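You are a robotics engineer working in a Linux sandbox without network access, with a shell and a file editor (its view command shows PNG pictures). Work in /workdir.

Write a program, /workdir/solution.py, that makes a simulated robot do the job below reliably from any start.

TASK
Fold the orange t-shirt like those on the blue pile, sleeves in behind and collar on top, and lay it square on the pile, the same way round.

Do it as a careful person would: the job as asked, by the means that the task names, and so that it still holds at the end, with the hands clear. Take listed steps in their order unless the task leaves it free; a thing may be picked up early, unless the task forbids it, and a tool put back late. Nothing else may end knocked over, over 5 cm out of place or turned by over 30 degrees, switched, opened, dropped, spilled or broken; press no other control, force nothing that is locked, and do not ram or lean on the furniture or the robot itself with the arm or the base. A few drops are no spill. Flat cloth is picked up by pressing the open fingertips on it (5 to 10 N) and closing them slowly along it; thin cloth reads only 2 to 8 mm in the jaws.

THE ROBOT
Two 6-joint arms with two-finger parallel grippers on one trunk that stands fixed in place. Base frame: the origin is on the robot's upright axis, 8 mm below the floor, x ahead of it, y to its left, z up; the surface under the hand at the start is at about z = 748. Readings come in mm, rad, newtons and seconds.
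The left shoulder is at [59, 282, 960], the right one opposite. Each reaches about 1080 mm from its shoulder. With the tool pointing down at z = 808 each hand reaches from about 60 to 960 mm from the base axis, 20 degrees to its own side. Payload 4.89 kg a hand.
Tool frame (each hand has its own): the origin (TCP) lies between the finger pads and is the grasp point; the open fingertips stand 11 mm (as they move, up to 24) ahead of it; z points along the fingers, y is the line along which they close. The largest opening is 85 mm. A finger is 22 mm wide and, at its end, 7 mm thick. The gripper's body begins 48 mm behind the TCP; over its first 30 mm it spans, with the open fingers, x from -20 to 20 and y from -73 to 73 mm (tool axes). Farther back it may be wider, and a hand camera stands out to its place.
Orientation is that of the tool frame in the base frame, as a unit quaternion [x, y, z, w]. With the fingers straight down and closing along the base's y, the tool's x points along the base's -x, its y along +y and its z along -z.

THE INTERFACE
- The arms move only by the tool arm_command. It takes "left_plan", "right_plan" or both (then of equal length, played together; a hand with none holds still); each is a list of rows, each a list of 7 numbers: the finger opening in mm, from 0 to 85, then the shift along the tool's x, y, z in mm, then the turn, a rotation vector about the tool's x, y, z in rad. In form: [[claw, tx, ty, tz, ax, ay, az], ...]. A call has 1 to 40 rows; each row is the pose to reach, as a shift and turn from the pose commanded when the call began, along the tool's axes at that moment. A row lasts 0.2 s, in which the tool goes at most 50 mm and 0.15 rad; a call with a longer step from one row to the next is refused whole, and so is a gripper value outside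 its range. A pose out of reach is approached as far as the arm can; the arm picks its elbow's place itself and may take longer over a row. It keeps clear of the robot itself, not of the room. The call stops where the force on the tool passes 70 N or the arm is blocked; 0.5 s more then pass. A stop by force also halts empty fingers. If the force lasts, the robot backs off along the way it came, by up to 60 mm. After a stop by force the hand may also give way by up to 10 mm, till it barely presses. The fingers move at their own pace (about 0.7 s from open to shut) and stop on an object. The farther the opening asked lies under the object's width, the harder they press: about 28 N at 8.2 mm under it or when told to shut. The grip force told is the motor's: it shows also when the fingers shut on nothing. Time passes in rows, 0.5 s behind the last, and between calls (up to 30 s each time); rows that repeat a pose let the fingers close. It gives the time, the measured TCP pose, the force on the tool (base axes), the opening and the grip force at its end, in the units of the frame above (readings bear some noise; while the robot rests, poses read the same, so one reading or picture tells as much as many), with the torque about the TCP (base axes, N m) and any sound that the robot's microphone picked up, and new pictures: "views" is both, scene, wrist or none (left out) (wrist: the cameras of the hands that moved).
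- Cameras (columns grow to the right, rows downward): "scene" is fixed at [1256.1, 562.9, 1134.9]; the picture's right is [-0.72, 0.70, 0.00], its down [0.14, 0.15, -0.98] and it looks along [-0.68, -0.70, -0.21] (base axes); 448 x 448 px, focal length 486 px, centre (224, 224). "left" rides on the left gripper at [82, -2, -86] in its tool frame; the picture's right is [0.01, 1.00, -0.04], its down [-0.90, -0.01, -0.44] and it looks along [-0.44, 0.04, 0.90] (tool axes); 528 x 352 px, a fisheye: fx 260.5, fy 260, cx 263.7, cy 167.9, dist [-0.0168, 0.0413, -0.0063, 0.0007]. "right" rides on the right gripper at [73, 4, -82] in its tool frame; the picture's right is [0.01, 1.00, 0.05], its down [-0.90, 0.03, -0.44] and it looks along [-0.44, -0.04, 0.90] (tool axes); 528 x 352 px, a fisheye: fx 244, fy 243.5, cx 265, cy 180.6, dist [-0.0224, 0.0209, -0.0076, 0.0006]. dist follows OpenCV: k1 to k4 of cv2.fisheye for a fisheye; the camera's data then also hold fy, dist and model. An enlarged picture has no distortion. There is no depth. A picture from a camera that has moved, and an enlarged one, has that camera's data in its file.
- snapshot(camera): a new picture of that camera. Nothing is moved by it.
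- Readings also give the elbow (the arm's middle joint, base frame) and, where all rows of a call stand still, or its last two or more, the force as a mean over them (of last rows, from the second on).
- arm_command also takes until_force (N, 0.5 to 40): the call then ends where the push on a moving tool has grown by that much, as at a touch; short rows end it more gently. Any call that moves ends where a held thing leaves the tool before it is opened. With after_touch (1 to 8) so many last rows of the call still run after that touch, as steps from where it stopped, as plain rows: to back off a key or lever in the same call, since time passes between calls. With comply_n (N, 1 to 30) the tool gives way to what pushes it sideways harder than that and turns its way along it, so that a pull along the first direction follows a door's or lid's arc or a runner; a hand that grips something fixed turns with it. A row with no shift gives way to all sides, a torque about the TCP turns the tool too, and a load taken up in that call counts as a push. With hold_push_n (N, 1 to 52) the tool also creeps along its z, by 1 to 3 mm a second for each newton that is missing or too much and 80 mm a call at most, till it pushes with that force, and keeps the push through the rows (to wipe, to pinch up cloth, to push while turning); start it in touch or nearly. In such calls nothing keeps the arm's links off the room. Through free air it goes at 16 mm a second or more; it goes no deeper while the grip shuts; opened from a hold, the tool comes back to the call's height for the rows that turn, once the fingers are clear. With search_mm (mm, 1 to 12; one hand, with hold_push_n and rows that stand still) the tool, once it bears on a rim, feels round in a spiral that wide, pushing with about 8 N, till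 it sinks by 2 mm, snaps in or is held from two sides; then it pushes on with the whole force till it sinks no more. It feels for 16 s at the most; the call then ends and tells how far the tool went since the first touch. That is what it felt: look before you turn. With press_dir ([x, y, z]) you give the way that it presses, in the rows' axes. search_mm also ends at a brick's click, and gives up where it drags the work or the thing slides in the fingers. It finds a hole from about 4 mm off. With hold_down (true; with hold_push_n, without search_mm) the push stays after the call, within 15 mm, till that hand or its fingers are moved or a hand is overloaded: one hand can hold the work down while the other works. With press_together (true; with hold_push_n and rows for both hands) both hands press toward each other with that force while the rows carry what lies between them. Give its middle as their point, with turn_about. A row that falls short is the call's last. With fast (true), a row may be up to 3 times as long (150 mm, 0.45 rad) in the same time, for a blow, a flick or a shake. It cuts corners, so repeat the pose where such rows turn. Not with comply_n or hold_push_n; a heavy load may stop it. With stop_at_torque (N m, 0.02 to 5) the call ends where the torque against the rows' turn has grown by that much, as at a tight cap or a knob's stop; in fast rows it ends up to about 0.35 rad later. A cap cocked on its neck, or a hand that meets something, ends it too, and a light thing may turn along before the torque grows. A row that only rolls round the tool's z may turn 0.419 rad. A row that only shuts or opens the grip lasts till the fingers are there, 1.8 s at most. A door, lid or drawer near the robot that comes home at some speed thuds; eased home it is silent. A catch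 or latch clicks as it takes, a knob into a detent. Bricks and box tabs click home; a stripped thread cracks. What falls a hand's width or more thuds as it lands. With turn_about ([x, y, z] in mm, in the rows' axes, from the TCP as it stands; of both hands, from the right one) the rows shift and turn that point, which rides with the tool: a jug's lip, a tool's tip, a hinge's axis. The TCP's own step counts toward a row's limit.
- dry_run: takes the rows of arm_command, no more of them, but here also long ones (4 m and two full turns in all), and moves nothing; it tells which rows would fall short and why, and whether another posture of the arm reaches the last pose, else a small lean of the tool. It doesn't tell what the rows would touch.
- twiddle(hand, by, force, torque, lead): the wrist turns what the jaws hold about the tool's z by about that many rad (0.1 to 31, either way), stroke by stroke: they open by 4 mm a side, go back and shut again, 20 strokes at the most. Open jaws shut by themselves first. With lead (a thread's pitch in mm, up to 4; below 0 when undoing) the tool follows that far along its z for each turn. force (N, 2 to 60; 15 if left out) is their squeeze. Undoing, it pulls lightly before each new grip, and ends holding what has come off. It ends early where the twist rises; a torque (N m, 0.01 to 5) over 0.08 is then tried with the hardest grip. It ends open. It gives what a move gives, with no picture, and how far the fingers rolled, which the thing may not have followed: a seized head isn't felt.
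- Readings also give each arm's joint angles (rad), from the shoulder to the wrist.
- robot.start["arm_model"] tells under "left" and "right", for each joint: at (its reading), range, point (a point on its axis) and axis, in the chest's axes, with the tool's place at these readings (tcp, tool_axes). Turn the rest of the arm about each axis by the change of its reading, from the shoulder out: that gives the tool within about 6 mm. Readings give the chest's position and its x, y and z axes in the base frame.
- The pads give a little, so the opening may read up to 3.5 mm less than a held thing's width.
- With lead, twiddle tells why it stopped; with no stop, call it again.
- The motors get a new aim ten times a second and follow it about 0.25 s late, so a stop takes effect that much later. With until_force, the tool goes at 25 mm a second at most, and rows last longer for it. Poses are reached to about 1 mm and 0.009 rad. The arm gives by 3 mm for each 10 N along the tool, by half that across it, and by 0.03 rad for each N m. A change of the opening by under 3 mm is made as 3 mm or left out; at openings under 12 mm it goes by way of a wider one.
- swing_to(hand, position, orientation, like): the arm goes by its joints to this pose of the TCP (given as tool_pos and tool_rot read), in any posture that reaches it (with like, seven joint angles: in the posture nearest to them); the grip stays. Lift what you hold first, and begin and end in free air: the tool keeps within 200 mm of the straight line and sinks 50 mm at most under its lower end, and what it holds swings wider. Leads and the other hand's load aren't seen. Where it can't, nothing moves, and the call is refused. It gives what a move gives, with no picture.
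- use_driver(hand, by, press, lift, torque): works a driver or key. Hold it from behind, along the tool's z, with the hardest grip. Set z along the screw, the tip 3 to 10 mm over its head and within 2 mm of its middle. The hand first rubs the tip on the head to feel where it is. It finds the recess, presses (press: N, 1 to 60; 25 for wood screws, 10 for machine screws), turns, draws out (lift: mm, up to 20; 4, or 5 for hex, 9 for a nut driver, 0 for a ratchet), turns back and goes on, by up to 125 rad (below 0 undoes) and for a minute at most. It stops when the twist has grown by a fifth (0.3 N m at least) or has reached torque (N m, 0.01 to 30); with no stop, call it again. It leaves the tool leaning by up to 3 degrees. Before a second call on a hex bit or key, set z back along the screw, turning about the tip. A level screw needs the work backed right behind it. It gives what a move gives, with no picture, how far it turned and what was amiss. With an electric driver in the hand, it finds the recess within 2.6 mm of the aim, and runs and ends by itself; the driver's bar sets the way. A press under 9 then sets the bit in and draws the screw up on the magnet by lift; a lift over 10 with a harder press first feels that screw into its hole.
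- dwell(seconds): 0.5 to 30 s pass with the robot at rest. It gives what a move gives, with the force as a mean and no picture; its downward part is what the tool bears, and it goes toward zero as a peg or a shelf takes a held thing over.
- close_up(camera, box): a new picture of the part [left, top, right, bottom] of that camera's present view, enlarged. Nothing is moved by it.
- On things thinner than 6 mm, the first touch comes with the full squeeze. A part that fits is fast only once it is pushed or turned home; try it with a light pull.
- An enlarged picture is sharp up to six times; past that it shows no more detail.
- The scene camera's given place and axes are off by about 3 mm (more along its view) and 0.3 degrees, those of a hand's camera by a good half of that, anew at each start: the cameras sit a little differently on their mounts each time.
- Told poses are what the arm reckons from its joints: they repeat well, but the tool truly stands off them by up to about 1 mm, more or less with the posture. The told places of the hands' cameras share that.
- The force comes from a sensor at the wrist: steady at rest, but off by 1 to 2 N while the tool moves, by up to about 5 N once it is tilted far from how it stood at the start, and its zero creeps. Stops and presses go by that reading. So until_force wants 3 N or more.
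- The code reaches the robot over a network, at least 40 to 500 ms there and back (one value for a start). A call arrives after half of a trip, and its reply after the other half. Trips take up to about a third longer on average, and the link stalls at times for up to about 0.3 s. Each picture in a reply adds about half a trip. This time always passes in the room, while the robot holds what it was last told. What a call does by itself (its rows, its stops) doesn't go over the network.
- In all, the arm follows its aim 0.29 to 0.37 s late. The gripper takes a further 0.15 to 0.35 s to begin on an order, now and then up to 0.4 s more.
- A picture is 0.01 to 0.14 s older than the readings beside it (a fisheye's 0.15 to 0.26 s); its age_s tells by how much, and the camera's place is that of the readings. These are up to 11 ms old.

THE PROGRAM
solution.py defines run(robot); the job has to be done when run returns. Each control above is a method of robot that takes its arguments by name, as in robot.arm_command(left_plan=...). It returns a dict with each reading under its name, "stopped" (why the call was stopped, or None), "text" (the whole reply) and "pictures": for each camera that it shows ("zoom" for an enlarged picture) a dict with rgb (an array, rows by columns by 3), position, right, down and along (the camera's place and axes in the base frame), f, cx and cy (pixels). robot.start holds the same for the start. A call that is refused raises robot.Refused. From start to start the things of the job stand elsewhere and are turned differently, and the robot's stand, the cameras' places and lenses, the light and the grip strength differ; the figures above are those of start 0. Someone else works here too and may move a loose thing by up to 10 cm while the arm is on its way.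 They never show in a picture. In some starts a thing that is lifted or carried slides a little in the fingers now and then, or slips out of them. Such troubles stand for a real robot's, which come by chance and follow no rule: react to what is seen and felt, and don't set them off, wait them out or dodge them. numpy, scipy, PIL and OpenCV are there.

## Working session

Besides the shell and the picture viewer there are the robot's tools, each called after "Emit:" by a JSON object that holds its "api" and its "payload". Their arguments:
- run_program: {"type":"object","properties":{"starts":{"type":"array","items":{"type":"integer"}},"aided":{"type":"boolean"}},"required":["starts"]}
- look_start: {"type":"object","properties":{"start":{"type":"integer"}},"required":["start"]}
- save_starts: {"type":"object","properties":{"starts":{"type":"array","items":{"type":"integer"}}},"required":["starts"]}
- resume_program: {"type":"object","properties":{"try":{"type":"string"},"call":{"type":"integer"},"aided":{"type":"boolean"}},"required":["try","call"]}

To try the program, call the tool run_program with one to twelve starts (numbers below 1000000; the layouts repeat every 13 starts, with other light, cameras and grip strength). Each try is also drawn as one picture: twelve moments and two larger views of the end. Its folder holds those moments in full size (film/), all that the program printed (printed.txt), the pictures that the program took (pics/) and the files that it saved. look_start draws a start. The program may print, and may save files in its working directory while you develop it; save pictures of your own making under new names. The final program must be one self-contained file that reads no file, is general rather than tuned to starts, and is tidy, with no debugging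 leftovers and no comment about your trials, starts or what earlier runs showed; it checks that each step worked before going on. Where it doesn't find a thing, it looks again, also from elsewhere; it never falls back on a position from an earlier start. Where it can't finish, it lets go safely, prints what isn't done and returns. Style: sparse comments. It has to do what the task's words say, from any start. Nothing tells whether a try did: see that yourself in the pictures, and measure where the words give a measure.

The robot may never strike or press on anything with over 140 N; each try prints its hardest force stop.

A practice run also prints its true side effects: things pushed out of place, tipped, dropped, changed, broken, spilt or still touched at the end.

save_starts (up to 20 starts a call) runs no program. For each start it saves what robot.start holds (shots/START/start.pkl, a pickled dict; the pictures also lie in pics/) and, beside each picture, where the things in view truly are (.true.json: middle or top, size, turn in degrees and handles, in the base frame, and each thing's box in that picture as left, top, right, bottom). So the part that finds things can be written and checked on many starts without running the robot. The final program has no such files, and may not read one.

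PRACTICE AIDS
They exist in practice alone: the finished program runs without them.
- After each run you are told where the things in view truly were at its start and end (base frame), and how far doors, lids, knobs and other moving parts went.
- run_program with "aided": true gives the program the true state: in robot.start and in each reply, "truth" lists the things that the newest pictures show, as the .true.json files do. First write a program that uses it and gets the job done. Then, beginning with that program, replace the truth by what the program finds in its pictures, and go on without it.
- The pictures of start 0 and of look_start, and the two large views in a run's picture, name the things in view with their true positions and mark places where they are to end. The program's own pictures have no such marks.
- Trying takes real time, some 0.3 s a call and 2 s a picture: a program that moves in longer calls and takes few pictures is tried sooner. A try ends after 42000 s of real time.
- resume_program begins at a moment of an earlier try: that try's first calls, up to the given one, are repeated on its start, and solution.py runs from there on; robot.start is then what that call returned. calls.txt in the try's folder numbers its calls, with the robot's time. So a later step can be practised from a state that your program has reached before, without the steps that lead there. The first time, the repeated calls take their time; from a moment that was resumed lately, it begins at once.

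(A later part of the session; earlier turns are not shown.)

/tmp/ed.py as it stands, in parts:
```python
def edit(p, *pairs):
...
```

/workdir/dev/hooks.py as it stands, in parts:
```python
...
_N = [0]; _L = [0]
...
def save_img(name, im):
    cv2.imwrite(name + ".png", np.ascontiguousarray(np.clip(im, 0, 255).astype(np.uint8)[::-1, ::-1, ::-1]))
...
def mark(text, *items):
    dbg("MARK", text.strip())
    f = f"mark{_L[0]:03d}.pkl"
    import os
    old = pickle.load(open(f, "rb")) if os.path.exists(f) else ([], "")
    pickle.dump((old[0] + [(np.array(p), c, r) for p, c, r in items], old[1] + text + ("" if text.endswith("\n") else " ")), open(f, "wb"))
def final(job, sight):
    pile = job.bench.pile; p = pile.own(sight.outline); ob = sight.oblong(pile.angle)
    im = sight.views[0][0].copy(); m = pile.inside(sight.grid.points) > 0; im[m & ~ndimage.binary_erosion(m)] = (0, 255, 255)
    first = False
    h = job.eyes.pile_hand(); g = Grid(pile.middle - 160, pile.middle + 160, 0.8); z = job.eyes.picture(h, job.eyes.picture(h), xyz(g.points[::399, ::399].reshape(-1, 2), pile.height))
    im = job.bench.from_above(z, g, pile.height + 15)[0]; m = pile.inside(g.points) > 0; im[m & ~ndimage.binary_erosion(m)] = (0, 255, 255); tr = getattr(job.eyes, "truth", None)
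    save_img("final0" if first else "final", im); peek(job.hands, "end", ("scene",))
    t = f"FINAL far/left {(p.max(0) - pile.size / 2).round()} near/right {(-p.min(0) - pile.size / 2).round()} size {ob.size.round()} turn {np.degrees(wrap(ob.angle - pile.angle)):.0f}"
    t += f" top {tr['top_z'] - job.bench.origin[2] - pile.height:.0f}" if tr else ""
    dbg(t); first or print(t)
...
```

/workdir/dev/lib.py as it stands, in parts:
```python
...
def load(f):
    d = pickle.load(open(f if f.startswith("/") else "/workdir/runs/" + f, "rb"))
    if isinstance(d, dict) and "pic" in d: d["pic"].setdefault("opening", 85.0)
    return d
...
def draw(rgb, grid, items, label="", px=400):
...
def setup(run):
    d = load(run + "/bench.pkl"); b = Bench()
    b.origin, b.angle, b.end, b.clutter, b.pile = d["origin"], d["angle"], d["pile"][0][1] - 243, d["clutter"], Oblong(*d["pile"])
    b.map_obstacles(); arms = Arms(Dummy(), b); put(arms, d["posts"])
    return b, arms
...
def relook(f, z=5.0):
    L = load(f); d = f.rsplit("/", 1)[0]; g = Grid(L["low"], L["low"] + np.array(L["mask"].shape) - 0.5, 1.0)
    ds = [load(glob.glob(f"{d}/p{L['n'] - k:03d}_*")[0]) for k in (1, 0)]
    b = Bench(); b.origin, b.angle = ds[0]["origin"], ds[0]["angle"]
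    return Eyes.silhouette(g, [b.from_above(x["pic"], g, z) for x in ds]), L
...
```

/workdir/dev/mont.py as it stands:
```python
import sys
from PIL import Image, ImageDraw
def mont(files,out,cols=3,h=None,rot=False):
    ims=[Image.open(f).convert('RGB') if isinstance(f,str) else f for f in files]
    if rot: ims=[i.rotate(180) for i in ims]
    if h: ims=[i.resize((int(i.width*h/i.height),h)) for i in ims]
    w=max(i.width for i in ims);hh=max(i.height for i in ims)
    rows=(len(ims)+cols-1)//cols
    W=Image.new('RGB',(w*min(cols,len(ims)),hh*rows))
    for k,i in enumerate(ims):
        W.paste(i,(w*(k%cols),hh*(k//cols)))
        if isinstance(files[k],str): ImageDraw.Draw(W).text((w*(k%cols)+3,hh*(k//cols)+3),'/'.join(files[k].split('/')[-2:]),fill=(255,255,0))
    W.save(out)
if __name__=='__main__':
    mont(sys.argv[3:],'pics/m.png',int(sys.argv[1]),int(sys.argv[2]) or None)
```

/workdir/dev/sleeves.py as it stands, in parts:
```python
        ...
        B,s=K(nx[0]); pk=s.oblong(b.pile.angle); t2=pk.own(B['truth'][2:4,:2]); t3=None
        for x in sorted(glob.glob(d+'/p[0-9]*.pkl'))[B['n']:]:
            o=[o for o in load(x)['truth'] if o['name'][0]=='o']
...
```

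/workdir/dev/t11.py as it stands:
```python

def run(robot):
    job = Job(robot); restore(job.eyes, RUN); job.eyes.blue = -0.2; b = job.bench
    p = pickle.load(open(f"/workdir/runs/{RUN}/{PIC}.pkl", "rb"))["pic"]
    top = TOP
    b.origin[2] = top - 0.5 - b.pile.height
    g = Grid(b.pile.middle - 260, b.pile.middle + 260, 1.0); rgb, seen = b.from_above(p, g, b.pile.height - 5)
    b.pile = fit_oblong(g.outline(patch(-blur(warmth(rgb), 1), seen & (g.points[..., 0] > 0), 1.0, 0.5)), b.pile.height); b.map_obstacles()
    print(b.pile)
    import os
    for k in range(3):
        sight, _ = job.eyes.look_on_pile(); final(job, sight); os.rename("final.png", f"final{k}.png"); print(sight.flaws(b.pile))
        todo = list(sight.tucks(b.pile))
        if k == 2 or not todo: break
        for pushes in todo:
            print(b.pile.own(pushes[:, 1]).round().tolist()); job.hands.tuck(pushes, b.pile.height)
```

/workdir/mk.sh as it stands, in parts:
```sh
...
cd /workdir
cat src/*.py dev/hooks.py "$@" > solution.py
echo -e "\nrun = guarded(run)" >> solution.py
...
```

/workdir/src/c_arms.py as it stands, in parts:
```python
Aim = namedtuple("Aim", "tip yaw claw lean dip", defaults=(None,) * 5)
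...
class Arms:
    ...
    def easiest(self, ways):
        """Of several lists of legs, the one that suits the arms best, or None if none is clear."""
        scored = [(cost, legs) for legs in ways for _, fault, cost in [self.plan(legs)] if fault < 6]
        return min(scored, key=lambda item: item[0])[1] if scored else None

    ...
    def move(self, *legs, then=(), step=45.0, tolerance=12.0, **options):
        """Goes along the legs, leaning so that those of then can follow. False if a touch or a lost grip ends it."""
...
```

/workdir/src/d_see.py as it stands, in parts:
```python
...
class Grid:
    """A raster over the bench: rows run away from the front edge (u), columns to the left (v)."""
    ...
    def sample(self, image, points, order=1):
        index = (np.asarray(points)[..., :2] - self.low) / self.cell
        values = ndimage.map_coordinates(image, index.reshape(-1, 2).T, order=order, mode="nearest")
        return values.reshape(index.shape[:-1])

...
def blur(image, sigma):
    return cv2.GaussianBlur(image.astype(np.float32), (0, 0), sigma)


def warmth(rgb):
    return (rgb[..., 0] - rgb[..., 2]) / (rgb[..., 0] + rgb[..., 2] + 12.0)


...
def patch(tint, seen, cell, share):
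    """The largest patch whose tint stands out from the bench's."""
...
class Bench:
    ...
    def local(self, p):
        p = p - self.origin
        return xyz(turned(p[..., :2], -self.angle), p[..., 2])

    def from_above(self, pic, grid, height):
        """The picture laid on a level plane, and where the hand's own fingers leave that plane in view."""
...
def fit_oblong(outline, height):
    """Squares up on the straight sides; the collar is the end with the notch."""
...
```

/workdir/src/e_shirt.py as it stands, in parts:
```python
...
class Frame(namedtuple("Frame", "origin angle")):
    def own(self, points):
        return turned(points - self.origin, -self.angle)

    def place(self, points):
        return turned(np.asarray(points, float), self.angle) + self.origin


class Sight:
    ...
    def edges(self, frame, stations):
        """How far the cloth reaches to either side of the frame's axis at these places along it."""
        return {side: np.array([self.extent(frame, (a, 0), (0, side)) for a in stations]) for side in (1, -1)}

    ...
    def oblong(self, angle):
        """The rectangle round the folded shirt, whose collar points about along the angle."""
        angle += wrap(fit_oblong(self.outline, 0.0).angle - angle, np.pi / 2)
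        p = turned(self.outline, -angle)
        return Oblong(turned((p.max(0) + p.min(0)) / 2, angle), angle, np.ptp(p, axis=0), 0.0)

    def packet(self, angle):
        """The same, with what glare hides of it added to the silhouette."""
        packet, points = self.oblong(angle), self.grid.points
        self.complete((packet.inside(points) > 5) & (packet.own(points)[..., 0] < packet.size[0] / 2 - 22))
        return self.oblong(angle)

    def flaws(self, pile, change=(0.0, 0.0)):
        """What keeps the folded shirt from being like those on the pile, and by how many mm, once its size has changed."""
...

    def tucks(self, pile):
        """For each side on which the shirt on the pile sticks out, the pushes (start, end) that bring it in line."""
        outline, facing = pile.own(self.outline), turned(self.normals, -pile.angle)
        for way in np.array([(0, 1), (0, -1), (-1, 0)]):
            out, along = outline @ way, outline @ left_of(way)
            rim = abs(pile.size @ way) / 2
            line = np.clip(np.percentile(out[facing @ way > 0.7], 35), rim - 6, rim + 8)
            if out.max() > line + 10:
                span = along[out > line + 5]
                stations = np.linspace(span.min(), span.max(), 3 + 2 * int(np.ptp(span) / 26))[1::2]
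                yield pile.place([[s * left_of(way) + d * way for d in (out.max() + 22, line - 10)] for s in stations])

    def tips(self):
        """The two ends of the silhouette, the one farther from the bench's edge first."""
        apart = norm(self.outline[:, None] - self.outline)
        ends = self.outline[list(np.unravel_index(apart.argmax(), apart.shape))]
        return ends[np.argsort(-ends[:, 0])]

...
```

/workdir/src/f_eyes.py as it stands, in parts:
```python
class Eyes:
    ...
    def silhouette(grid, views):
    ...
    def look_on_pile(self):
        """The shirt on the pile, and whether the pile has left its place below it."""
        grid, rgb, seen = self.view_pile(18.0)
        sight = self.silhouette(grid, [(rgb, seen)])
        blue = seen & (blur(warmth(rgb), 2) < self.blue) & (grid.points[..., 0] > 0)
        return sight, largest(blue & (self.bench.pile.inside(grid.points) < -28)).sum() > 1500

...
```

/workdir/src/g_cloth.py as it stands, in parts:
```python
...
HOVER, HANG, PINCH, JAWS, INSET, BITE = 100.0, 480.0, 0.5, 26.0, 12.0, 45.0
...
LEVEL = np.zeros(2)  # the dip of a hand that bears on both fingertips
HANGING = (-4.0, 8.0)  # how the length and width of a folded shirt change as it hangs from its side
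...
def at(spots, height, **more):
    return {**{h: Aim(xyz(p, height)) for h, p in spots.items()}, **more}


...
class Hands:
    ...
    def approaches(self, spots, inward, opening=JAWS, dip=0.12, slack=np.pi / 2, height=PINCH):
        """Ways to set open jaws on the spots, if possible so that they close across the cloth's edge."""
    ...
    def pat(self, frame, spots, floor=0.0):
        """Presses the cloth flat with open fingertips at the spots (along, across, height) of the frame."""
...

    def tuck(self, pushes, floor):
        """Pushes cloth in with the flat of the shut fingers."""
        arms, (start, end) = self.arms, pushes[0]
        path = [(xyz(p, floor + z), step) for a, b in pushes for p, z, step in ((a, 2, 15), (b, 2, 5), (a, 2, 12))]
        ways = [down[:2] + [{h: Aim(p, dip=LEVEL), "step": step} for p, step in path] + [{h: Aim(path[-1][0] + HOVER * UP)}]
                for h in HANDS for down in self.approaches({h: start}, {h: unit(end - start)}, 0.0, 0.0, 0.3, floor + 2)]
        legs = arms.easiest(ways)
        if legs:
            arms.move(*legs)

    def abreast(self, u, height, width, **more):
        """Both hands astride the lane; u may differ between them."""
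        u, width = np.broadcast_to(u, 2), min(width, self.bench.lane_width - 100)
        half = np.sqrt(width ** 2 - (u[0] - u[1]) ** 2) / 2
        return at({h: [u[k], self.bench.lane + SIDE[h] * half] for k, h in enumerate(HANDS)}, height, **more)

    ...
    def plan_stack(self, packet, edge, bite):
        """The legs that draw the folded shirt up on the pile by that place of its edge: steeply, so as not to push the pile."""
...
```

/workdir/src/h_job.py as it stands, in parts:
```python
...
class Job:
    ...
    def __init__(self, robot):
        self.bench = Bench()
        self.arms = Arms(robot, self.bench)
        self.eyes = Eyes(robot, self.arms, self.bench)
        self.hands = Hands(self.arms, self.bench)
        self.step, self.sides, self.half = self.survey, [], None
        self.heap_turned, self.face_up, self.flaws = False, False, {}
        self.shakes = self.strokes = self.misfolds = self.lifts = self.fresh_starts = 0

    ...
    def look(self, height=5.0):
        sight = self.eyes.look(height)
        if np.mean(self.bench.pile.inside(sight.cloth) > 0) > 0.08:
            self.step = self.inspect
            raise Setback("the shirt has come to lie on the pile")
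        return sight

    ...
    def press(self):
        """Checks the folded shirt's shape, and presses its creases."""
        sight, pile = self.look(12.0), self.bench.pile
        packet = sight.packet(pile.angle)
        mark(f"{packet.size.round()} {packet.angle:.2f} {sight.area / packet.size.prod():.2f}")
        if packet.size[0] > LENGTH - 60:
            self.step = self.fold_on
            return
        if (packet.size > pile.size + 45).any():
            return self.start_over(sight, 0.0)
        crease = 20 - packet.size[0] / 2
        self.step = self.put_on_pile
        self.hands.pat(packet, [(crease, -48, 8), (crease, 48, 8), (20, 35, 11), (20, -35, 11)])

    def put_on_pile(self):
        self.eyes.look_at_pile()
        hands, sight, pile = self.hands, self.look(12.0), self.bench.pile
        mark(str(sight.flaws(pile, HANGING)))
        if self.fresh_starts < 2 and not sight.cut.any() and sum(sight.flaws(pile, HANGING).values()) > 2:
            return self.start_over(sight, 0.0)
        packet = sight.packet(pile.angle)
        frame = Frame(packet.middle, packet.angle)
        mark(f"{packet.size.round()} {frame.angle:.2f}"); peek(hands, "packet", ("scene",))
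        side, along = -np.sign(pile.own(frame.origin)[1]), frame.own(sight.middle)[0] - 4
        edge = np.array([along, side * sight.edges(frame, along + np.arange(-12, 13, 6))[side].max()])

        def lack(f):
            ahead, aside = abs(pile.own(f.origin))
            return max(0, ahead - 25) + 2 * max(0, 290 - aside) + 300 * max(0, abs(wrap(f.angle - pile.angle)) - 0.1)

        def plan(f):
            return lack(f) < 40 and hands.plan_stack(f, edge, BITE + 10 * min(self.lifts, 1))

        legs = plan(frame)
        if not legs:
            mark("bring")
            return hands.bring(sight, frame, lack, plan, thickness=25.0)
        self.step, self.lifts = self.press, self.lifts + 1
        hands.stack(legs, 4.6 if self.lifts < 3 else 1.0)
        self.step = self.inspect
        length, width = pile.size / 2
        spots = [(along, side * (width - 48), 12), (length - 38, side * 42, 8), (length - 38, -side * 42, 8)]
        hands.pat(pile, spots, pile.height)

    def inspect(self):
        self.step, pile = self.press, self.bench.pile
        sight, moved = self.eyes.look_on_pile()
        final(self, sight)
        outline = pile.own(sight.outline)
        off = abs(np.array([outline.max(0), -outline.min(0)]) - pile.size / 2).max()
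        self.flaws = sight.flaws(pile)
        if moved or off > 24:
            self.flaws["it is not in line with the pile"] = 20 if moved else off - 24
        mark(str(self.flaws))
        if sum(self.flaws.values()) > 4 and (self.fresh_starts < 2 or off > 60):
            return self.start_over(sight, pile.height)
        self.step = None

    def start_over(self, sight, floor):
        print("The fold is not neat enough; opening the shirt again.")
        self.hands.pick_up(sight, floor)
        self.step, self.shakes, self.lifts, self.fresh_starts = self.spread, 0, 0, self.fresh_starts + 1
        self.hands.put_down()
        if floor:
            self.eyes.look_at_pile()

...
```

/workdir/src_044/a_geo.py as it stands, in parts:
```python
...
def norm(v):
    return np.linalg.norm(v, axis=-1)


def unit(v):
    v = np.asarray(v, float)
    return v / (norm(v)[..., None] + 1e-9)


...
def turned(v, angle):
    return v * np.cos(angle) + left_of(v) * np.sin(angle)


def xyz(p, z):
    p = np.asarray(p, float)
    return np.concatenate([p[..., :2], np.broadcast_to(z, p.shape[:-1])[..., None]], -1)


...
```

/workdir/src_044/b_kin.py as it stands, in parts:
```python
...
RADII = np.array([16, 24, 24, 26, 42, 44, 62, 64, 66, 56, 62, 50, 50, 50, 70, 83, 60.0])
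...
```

View /workdir/pics/m.png

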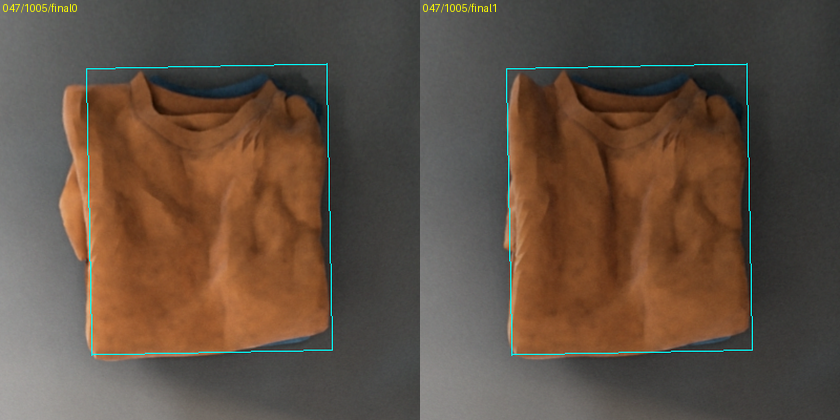

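View /workdir/runs/047_start1005/film.png

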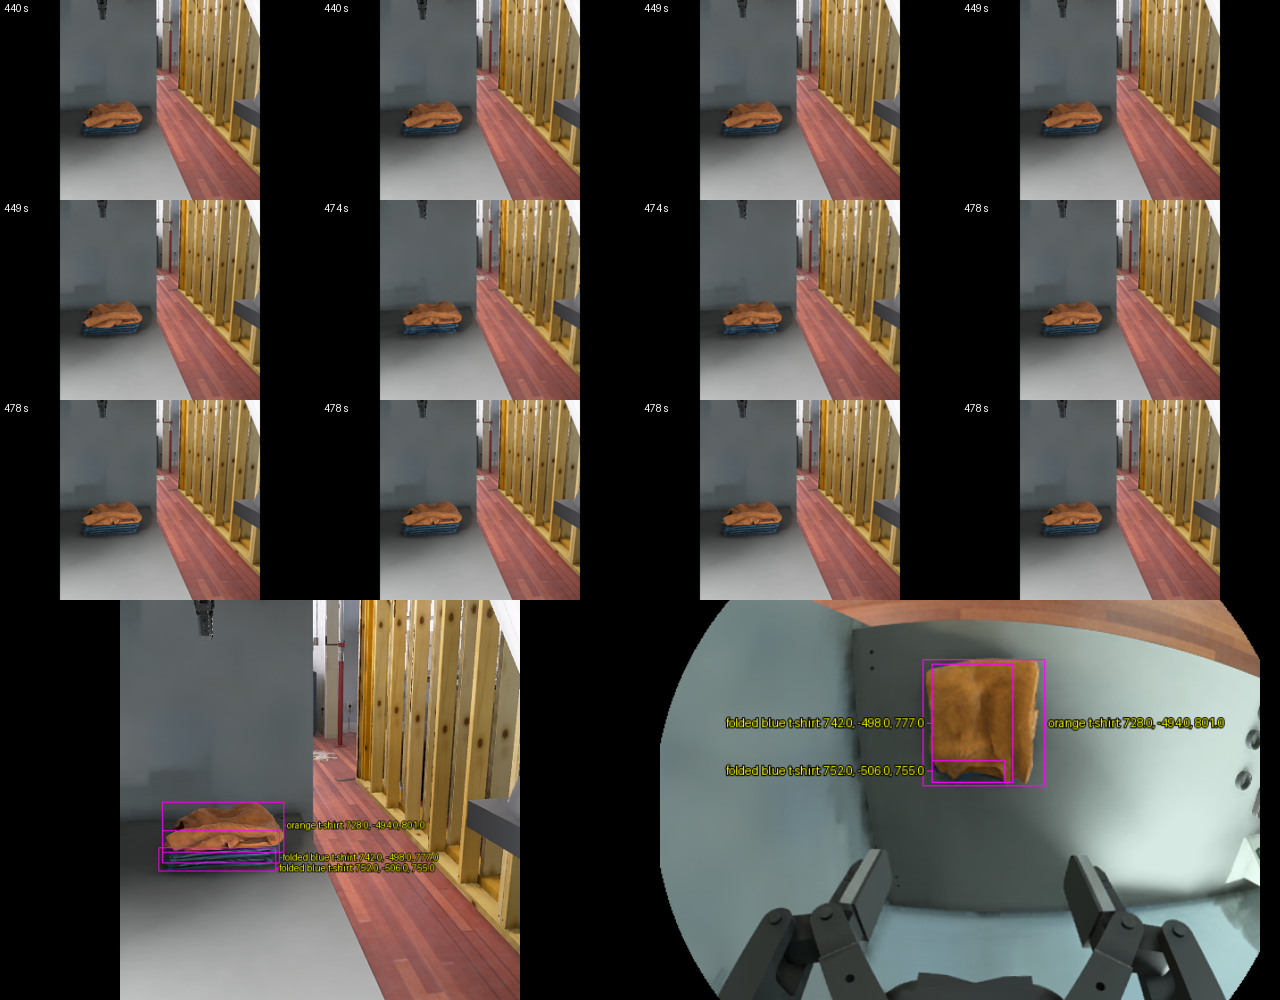

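```bash
cd /workdir; sed -i 's/(out.max() + 22, line - 10)/(out.max() + 22, line - 7)/' src/e_shirt.py; cat dev/stereo.py | head -40; cat > dev/p.py <<'E'
    job.hands.pat(b.pile, [(a, s * 45 * (-1) ** k, 12) for k, a in enumerate((-75, -37, 0, 37)) for s in (1, -1)], b.pile.height)
    sight, _ = job.eyes.look_on_pile(); final(job, sight); os.rename("final.png", "final5.png")
    job.hands.pat(b.pile, [(a, s * 34 * (-1) ** k, 8) for k, a in enumerate((-56, -18, 18, 56)) for s in (1, -1)], b.pile.height)
    sight, _ = job.eyes.look_on_pile(); final(job, sight); os.rename("final.png", "final6.png")
RUN, PIC, TOP = "044_start1005", "p048_right", 787.5
E
./mk.sh dev/t11.py dev/p.py
```

```text
exec(open('/workdir/dev/lib.py').read())
import os
def heights(f,size=150):
    L=load(f); d=f.rsplit('/',1)[0]; ds=[load(glob.glob(f"{d}/p{L['n']-k:03d}_*")[0]) for k in (1,0)]
    b=Bench(); b.origin,b.angle=ds[0]['origin'],ds[0]['angle']; s,_=relook(f,12.0)
    g=Grid(s.middle-size,s.middle+size-0.1,1.0); zs=np.arange(-4,60,1.5); C=[]
    for z in zs:
        v=[np.log(b.from_above(x['pic'],g,z)[0].sum(-1)+30) for x in ds]; v=[blur(x,1.2)-blur(x,5) for x in v]
        C.append(blur(blur(v[0]*v[1],5)/np.sqrt(blur(v[0]**2,5)*blur(v[1]**2,5)+1e-12),3))
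    H=ndimage.median_filter(zs[np.argmax(C,0)],9); m=s.inside(g.points)>5
    return g,H,m,b.from_above(ds[1]['pic'],g,20.)[0],L
if __name__=='__main__':
    ims=[]
    for d in sorted(glob.glob('/workdir/runs/'+sys.argv[1])):
        if not os.path.exists(d+'/final.png'): continue
        g,H,m,rgb,L=heights(sorted(glob.glob(d+'/look*.pkl'))[int(sys.argv[2])],int(sys.argv[3]))
        im=cv2.applyColorMap(np.clip(H*255/45,0,255).astype(np.uint8),cv2.COLORMAP_JET)[...,::-1]*m[...,None]
        ims.append(draw(im*0.8+rgb*0.2,g,[],f"{d[-8:]} top {L['top'] or 0:.0f}\n{np.percentile(H[m],[10,50,90,99]).round()}",280))
    W=Image.new('RGB',(1400,280*((len(ims)+4)//5)))
    for k,i in enumerate(ims): W.paste(i,(280*(k%5),280*(k//5)))
    W.save('/workdir/pics/m.png')
1792 solution.py
```

Emit:
{"api": "resume_program", "payload": {"try": "044_start1005", "call": 164, "aided": true}}

```text
start 1005: the program ran to its end; ended at 529 s after 31 calls; force stops 0; side effects: none; picture: runs/048_start1005/film.png
truly, at the start (base frame, mm): orange t-shirt middle [850.0, -173.0, 771.0], its own corners (two of the hem, then the upper outer ends) [[869.0, -177.0, 747.0], [829.0, -124.0, 747.0], [803.0, -90.0, 751.0], [924.0, -239.0, 746.0]], the middle of its top edge [838.0, -58.0, 747.0], 24% lying open; folded blue t-shirt middle [742.0, -498.0, 777.0], turned -95.0 degrees; folded blue t-shirt middle [752.0, -506.0, 755.0], turned -97.0 degrees; shade ring middle [703.0, 231.0, 754.0], turned 40.0 degrees; shade ring middle [776.0, 200.0, 754.0], turned -41.0 degrees
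truly, at the end (base frame, mm): orange t-shirt middle [726.0, -494.0, 799.0], its own corners (two of the hem, then the upper outer ends) [[806.0, -483.0, 796.0], [803.0, -525.0, 797.0], [723.0, -570.0, 797.0], [741.0, -410.0, 790.0]], the middle of its top edge [828.0, -510.0, 789.0], 26% lying open; folded blue t-shirt middle [741.0, -500.0, 777.0], turned -96.0 degrees; folded blue t-shirt middle [751.0, -508.0, 755.0], turned -98.0 degrees
Oblong(middle=array([ 196.29940944, -332.5596367 ]), angle=np.float64(0.019812255197830364), size=array([218.80900609, 183.93115239]), height=np.float64(41.61859117437086))
FINAL far/left [-7. 21.] near/right [ 4. -1.] size [217. 204.] turn 3 top 40
{}
[[82.0, 89.0], [57.0, 89.0], [33.0, 89.0], [8.0, 89.0], [-16.0, 89.0]]
FINAL far/left [-6.  5.] near/right [4. 2.] size [218. 190.] turn 1 top 41
{}
FINAL far/left [-5.  9.] near/right [7. 2.] size [220. 195.] turn -0 top 33
FINAL far/left [-4.  9.] near/right [7. 3.] size [222. 195.] turn 1 top 32
```

```bash
cd /workdir; python3 - <<'E'
exec(open('/workdir/dev/lib.py').read())
d='/workdir/runs/048_start1005'
A=[Image.open(f).convert('RGB') for f in sorted(glob.glob(d+'/final?.png'))]
B=[Image.open(f).convert('RGB').crop((30,205,200,315)).resize((400,259),Image.BICUBIC) for f in sorted(glob.glob(d+'/k_*scene.png'))]
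W=Image.new('RGB',(400*len(A),660))
for k,(a,b) in enumerate(zip(A,B)): W.paste(a,(400*k,0)); W.paste(b,(400*k,400))
W.save('/workdir/pics/m.png')
E
grep PEEK runs/048_start1005/log.txt
```

```text
PEEK end [('orange t', [183, -328, 56], 827.0), ('folded b', [198, -334, 32], ''), ('folded b', [209, -341, 10], '')]
PEEK end [('orange t', [183, -331, 56], 828.0), ('folded b', [197, -336, 32], ''), ('folded b', [208, -343, 10], '')]
PEEK end [('orange t', [182, -331, 54], 820.0), ('folded b', [197, -336, 32], ''), ('folded b', [208, -343, 10], '')]
PEEK end [('orange t', [182, -331, 54], 819.0), ('folded b', [197, -336, 32], ''), ('folded b', [208, -343, 10], '')]
```

View /workdir/pics/m.png

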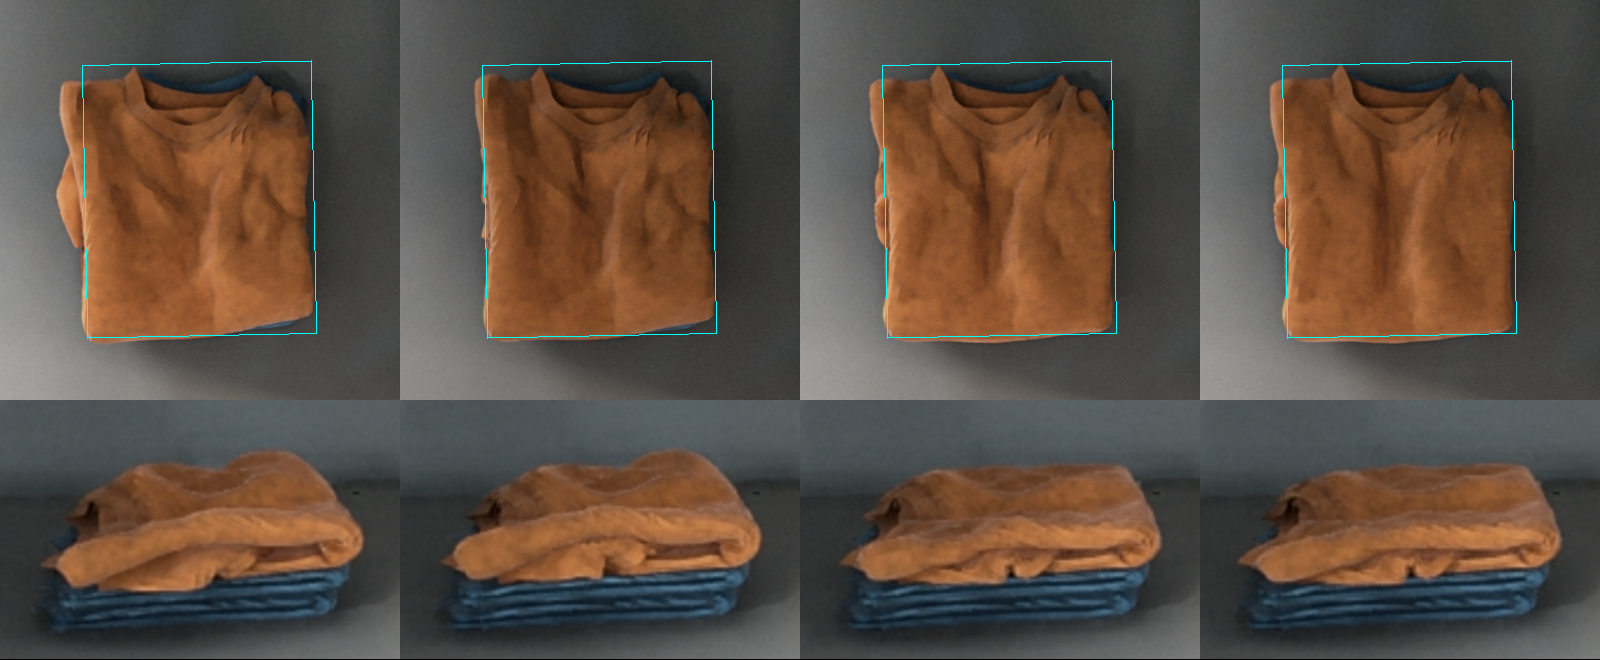

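```bash
cd /workdir/dev; python3 - <<'E'
from ed import edit
edit('e_shirt.py',(('    def tucks(self, pile):','    def tips(self):'),'''    def tucks(self, oblong):
        """For each side on which the folded shirt sticks out, the pushes (start, end) that bring it in line."""
        outline, facing, pushes = oblong.own(self.outline), turned(self.normals, -oblong.angle), []
        for side in (1, -1):
            out = side * outline[:, 1]
            line = min(np.percentile(out[side * facing[:, 1] > 0.7], 35), oblong.size[1] / 2 + 4)
            if out.max() > line + 12:
                span = outline[out > line + 6, 0]
                stations = np.linspace(span.min(), span.max(), 3 + 2 * int(np.ptp(span) / 26))[1::2]
                pushes.append(np.array([[(a, side * (out.max() + 22)), (a, side * (line - 6))] for a in stations]))
        return pushes

'''))
edit('g_cloth.py',(('    def tuck(self','    def abreast('),'''    def tuck(self, frame, pushes, floor):
        """Pushes cloth in with the flat of the shut fingers, and pats it down."""
        arms, (start, end) = self.arms, frame.place(pushes[0])
        path = [(xyz(p, floor + 3), step) for a, b in frame.place(pushes) for p, step in ((a, 15), (b, 5), (a, 12))]
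        ways = [down[:2] + [{h: Aim(p, dip=LEVEL), "step": step} for p, step in path] + [at({h: path[-1][0]}, floor + HOVER)]
                for h in HANDS for down in self.approaches({h: start}, {h: unit(end - start)}, 0.0, 0.0, 0.3, floor + 3)]
        legs = arms.easiest(ways)
        if legs:
            arms.move(*legs)
            self.pat(frame, [(a, np.copysign(42, b), 14) for a, b in pushes[::2, 1]], floor)

'''))
edit('h_job.py',
('self.misfolds = self.lifts =','self.misfolds = self.tucks = self.lifts ='),
(('''        mark(str(sight.flaws(pile, HANGING)))''','''        frame = Frame(packet.middle'''),'''        packet = sight.packet(pile.angle)
        if self.tuck_in(sight, packet, 1):
            return
        mark(str(sight.flaws(pile, HANGING)))
        if self.fresh_starts < 2 and not sight.cut.any() and sum(sight.flaws(pile, HANGING).values()) > 2:
            return self.start_over(sight, 0.0)
'''),
(('''        self.step = self.inspect
        length, width''','''    def inspect(self):'''),'''        self.step, self.tucks = self.inspect, 0
        stations = pile.size[0] * np.linspace(-0.34, 0.33, 5)
        hands.pat(pile, [(a, 44 * k * side, 11) for k in (1, -1) for a in stations[::k]], pile.height)

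    def tuck_in(self, sight, oblong, most):
        """Tucks in what sticks out a little, at most so many times; tells whether it did."""
        sides = sight.tucks(oblong)
        if not sides or self.tucks >= most or max(norm(pushes[0, 0] - pushes[0, 1]) for pushes in sides) > 68:
            return False
        mark("tuck", (oblong.place(np.vstack(sides).reshape(-1, 2)), (255, 0, 0), 3))
        self.tucks += 1
        for pushes in sides:
            self.hands.tuck(oblong, pushes, oblong.height)
        return True

'''),
('''        final(self, sight)
        outline = pile.own(sight.outline)
        off = abs(np.array([outline.max(0), -outline.min(0)]) - pile.size / 2).max()
        self.flaws = sight.flaws(pile)
''','''        final(self, sight)
        self.step, self.flaws = self.inspect, sight.flaws(pile)
        if not moved and self.tuck_in(sight, pile, 2):
            return
        outline = pile.own(sight.outline)
        off = abs(np.array([outline.max(0), -outline.min(0)]) - pile.size / 2).max()
'''),
('sum(self.flaws.values()) > 4','sum(self.flaws.values()) > 2'),
('''        self.step, self.shakes, self.lifts, self.fresh_starts = self.spread, 0, 0, self.fresh_starts + 1
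''','''        self.step, self.fresh_starts = self.spread, self.fresh_starts + 1
        self.shakes = self.tucks = self.lifts = 0
'''))
E
cd ..; cat > dev/tucks.py <<'E'
exec(open('/workdir/dev/lib.py').read())
from multiprocessing import Pool
cv2.setNumThreads(1)
def one(d):
    b,_=setup(d.split('/')[-1]); T=[]; n=0
    for k,f in enumerate(sorted(glob.glob(d+'/p[0-9]*.pkl'))):
        if '_z' in f or k<6: continue
        p=load(f)['pic']; t=b.local(p['tcp'])
        if not 380<t[2]<460 or glob.glob(f'{d}/p{k+2:03d}_right_z*'): continue
        g=Grid(b.pile.middle-260,b.pile.middle+260,1.0); rgb,seen=b.from_above(p,g,b.pile.height-5)
        if blur(warmth(rgb),9)[260,260]<0:
            b.pile=fit_oblong(g.outline(patch(-blur(warmth(rgb),1),seen&(g.points[...,0]>0),1.0,0.5)),b.pile.height)
            lf=f'{d}/look{k+5:03d}.pkl'
            if k<12 or not glob.glob(lf): continue
            s,_=relook(lf,12.0); ob=s.packet(b.pile.angle); tag='b'
            if ob.size.max()>280: continue
        else: s=Eyes.silhouette(g,[b.from_above(p,g,b.pile.height+18)]); ob=b.pile; tag='P'
        n+=1; ts=s.tucks(ob)
        if ts:
            i=(ob.middle-150-s.grid.low).astype(int).clip(0); g=Grid(s.grid.low+i,s.grid.low+i+299.5,1.0)
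            T.append(draw(s.views[0][0][i[0]:i[0]+300,i[1]:i[1]+300],g,[(ob.place(np.vstack(ts).reshape(-1,2)),(0,255,0),3)],f"{d.split('start')[1]}/{k+1}{tag}",200))
    return n,T
R=Pool(2).map(one,[d for p in sys.argv[1].split(',') for d in sorted(glob.glob('/workdir/runs/'+p))]); T=sum((r[1] for r in R),[]); print(sum(r[0] for r in R),len(T))
mont(T,'/workdir/pics/m.png',8)
E
python3 dev/tucks.py '043*,044*'
```

```text
63 11
```

View /workdir/pics/m.png

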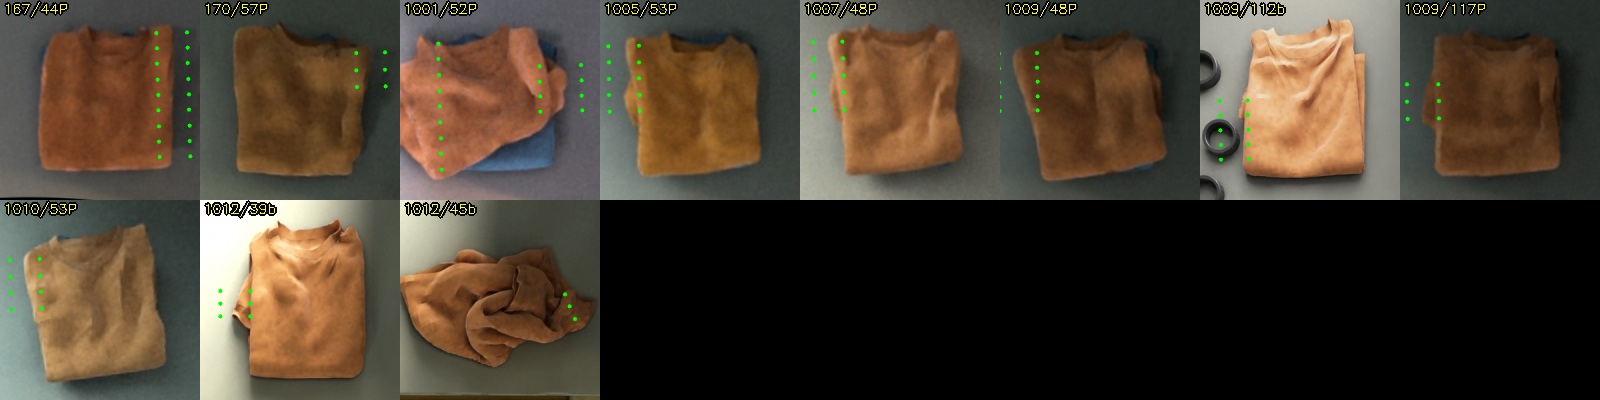

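```bash
cd /workdir/dev; python3 - <<'E'
from ed import edit
edit('g_cloth.py',('''        arms, (start, end) = self.arms, frame.place(pushes[0])
''','''        arms, bench = self.arms, self.bench
        pushes = pushes[bench.grid.sample(bench.skyline[RADII[3]], frame.place(pushes[:, 0]), 0) <= floor]
        if not len(pushes):
            return
        start, end = frame.place(pushes[0])
'''))
E
cd ..; sed -n '/def put_on_pile/,/def withdraw/p' src/h_job.py; python3 dev/looks.py 5 320 '044_start1001' 4 9; N="range(13)" timeout 550 python3 dev/ideal.py | cut -c1-200
```

```text
    def put_on_pile(self):
        self.eyes.look_at_pile()
        hands, sight, pile = self.hands, self.look(12.0), self.bench.pile
        packet = sight.packet(pile.angle)
        if self.tuck_in(sight, packet, 1):
            return
        mark(str(sight.flaws(pile, HANGING)))
        if self.fresh_starts < 2 and not sight.cut.any() and sum(sight.flaws(pile, HANGING).values()) > 2:
            return self.start_over(sight, 0.0)
        frame = Frame(packet.middle, packet.angle)
        mark(f"{packet.size.round()} {frame.angle:.2f}"); peek(hands, "packet", ("scene",))
        side, along = -np.sign(pile.own(frame.origin)[1]), frame.own(sight.middle)[0] - 4
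        edge = np.array([along, side * sight.edges(frame, along + np.arange(-12, 13, 6))[side].max()])

        def lack(f):
            ahead, aside = abs(pile.own(f.origin))
            return max(0, ahead - 25) + 2 * max(0, 290 - aside) + 300 * max(0, abs(wrap(f.angle - pile.angle)) - 0.1)

        def plan(f):
            return lack(f) < 40 and hands.plan_stack(f, edge, BITE + 10 * min(self.lifts, 1))

        legs = plan(frame)
        if not legs:
            mark("bring")
            return hands.bring(sight, frame, lack, plan, thickness=25.0)
        self.step, self.lifts = self.press, self.lifts + 1
        hands.stack(legs, 4.6 if self.lifts < 3 else 1.0)
        self.step, self.tucks = self.inspect, 0
        stations = pile.size[0] * np.linspace(-0.34, 0.33, 5)
        hands.pat(pile, [(a, 44 * k * side, 11) for k in (1, -1) for a in stations[::k]], pile.height)

    def tuck_in(self, sight, oblong, most):
        """Tucks in what sticks out a little, at most so many times; tells whether it did."""
        sides = sight.tucks(oblong)
        if not sides or self.tucks >= most or max(norm(pushes[0, 0] - pushes[0, 1]) for pushes in sides) > 68:
            return False
        mark("tuck", (oblong.place(np.vstack(sides).reshape(-1, 2)), (255, 0, 0), 3))
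        self.tucks += 1
        for pushes in sides:
            self.hands.tuck(oblong, pushes, oblong.height)
        return True

    def inspect(self):
        self.step, pile = self.press, self.bench.pile
        sight, moved = self.eyes.look_on_pile()
        final(self, sight)
        self.step, self.flaws = self.inspect, sight.flaws(pile)
        if not moved and self.tuck_in(sight, pile, 2):
            return
        outline = pile.own(sight.outline)
        off = abs(np.array([outline.max(0), -outline.min(0)]) - pile.size / 2).max()
        if moved or off > 24:
            self.flaws["it is not in line with the pile"] = 20 if moved else off - 24
        mark(str(self.flaws))
        if sum(self.flaws.values()) > 2 and (self.fresh_starts < 2 or off > 60):
            return self.start_over(sight, pile.height)
        self.step = None

    def start_over(self, sight, floor):
        print("The fold is not neat enough; opening the shirt again.")
        self.hands.pick_up(sight, floor)
        self.step, self.fresh_starts = self.spread, self.fresh_starts + 1
        self.shakes = self.tucks = self.lifts = 0
        self.hands.put_down()
        if floor:
            self.eyes.look_at_pile()

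    def withdraw(self):
0 50.0 2h[ -4. 119.]0 side 2h[ -4. -56.]0 side pat 1h[ 46. -55.]0 half 288 pat 1h[-182.  -10.]0 stack [-0. -0.][0.  0.2] pat 19
1 20.0 side 2h[ 25. -80.]0 side pat half 273 pat 1h[-189.  -34.]-0 stack [ 0.1 -0.3][0.2 0.2] pat 15
2 50.0 side side pat half 213 pat stack [ 0.3 -0. ][0.3 0.2] pat 10
3 38.0 side 2h[ 25. 188.]0 side pat half 168 pat stack [ 0. -0.][ 0. -0.] pat 11
4 48.0 side 2h[  25. -102.]0 side pat half 183 pat 1h[-129.  -75.]7 stack [ 0. -0.][ 0. -0.] pat 15
5 -34.0 side 2h[25. 66.]0 side pat half 168 pat stack [ 0. -0.][ 0. -0.] pat 12
6 10.0 side 2h[ 1. 58.]5 side pat 2h[37. 94.]5 half 168 pat stack [ 0. -0.][ 0. -0.] pat 14
7 -6.0 side 2h[ 25. 169.]0 side pat half 168 pat stack [ 0. -0.][ 0. -0.] pat 10
8 58.0 side 2h[ 25. 233.]0 side pat half 168 pat stack [ 0. -0.][ 0. -0.] pat 10
9 38.0 side 2h[ 32. -90.]7 side pat half 243 pat 1h[-171.  -88.]7 stack [ 0.1 -0.3][0.1 0.2] pat 15
10 72.0 side 2h[-14. -78.]9 side pat 1h[ 36. -71.]9 half 228 pat 1h[-155.  -47.]4 stack [ 0. -0.][ 0. -0.] pat 17
11 50.0 side side pat half 168 pat stack [ 0. -0.][0.  0.2] pat 8
12 -26.0 2h[-10. -61.]0 side 2h[-1. 98.]-9 side pat 2h[ 45. 118.]-9 half 198 pat stack [ 0. -0.][ 0. -0.] pat 12
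```

View /workdir/pics/m.png

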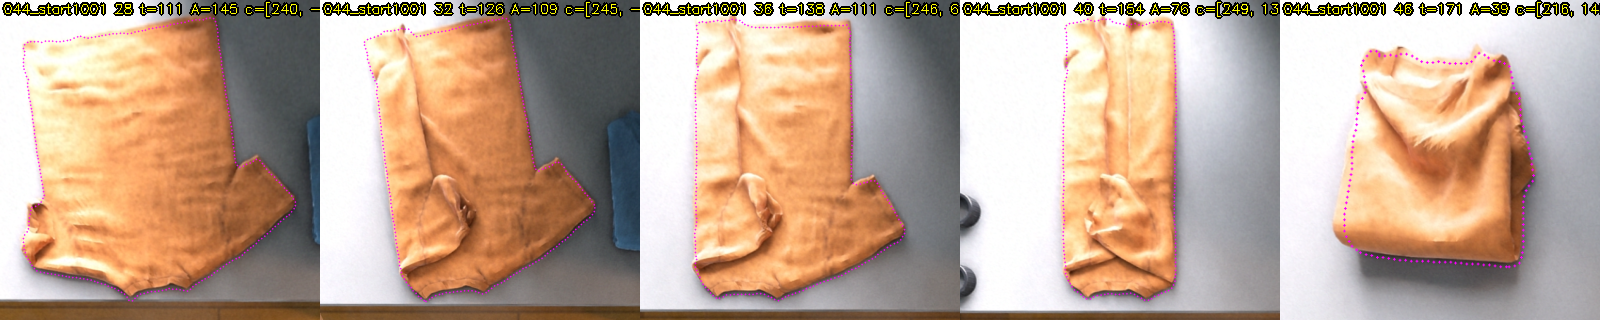

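```bash
cd /workdir/dev; python3 - <<'E'
from ed import edit
edit('h_job.py',('''        edge = np.array([along, side * sight.edges(frame, along + np.arange(-12, 13, 6))[side].max()])
''','''        rim = sight.edges(frame, along + np.arange(-84, 85, 6))[side]
        edge = np.array([along, side * rim[12:17].max()])
        bite = BITE + np.clip(abs(edge[1]) - np.percentile(rim, 30) - 4 + 14 * self.lifts, 0, 15)
'''),
('hands.plan_stack(f, edge, BITE + 10 * min(self.lifts, 1))','hands.plan_stack(f, edge, bite)'),
('''mark(f"{packet.size.round()} {frame.angle:.2f}")''','''mark(f"{packet.size.round()} {frame.angle:.2f} bite {bite:.0f}")'''))
s=open('hooks.py').read()
s=s.replace('''    save_img("final0" if first else "final", im);''','''    save_img(f"fin{_N[0]:03d}", im); save_img("final", im);''')
open('hooks.py','w').write(s)
E
cd ..; N="[0,1]" python3 dev/ideal.py | cut -c1-200; ./mk.sh; rm -rf src_049; cp -r src src_049
```

```text
0 50.0 2h[ -4. 119.]0 side 2h[ -4. -56.]0 side pat 1h[ 46. -55.]0 half 288 pat UnboundLocalError("cannot access local variable 'bite' where it is not associated with a value")['put_on_pile'] 7
1 20.0 side 2h[ 25. -80.]0 side pat half 273 pat UnboundLocalError("cannot access local variable 'bite' where it is not associated with a value")['put_on_pile'] 5
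1793 solution.py
```

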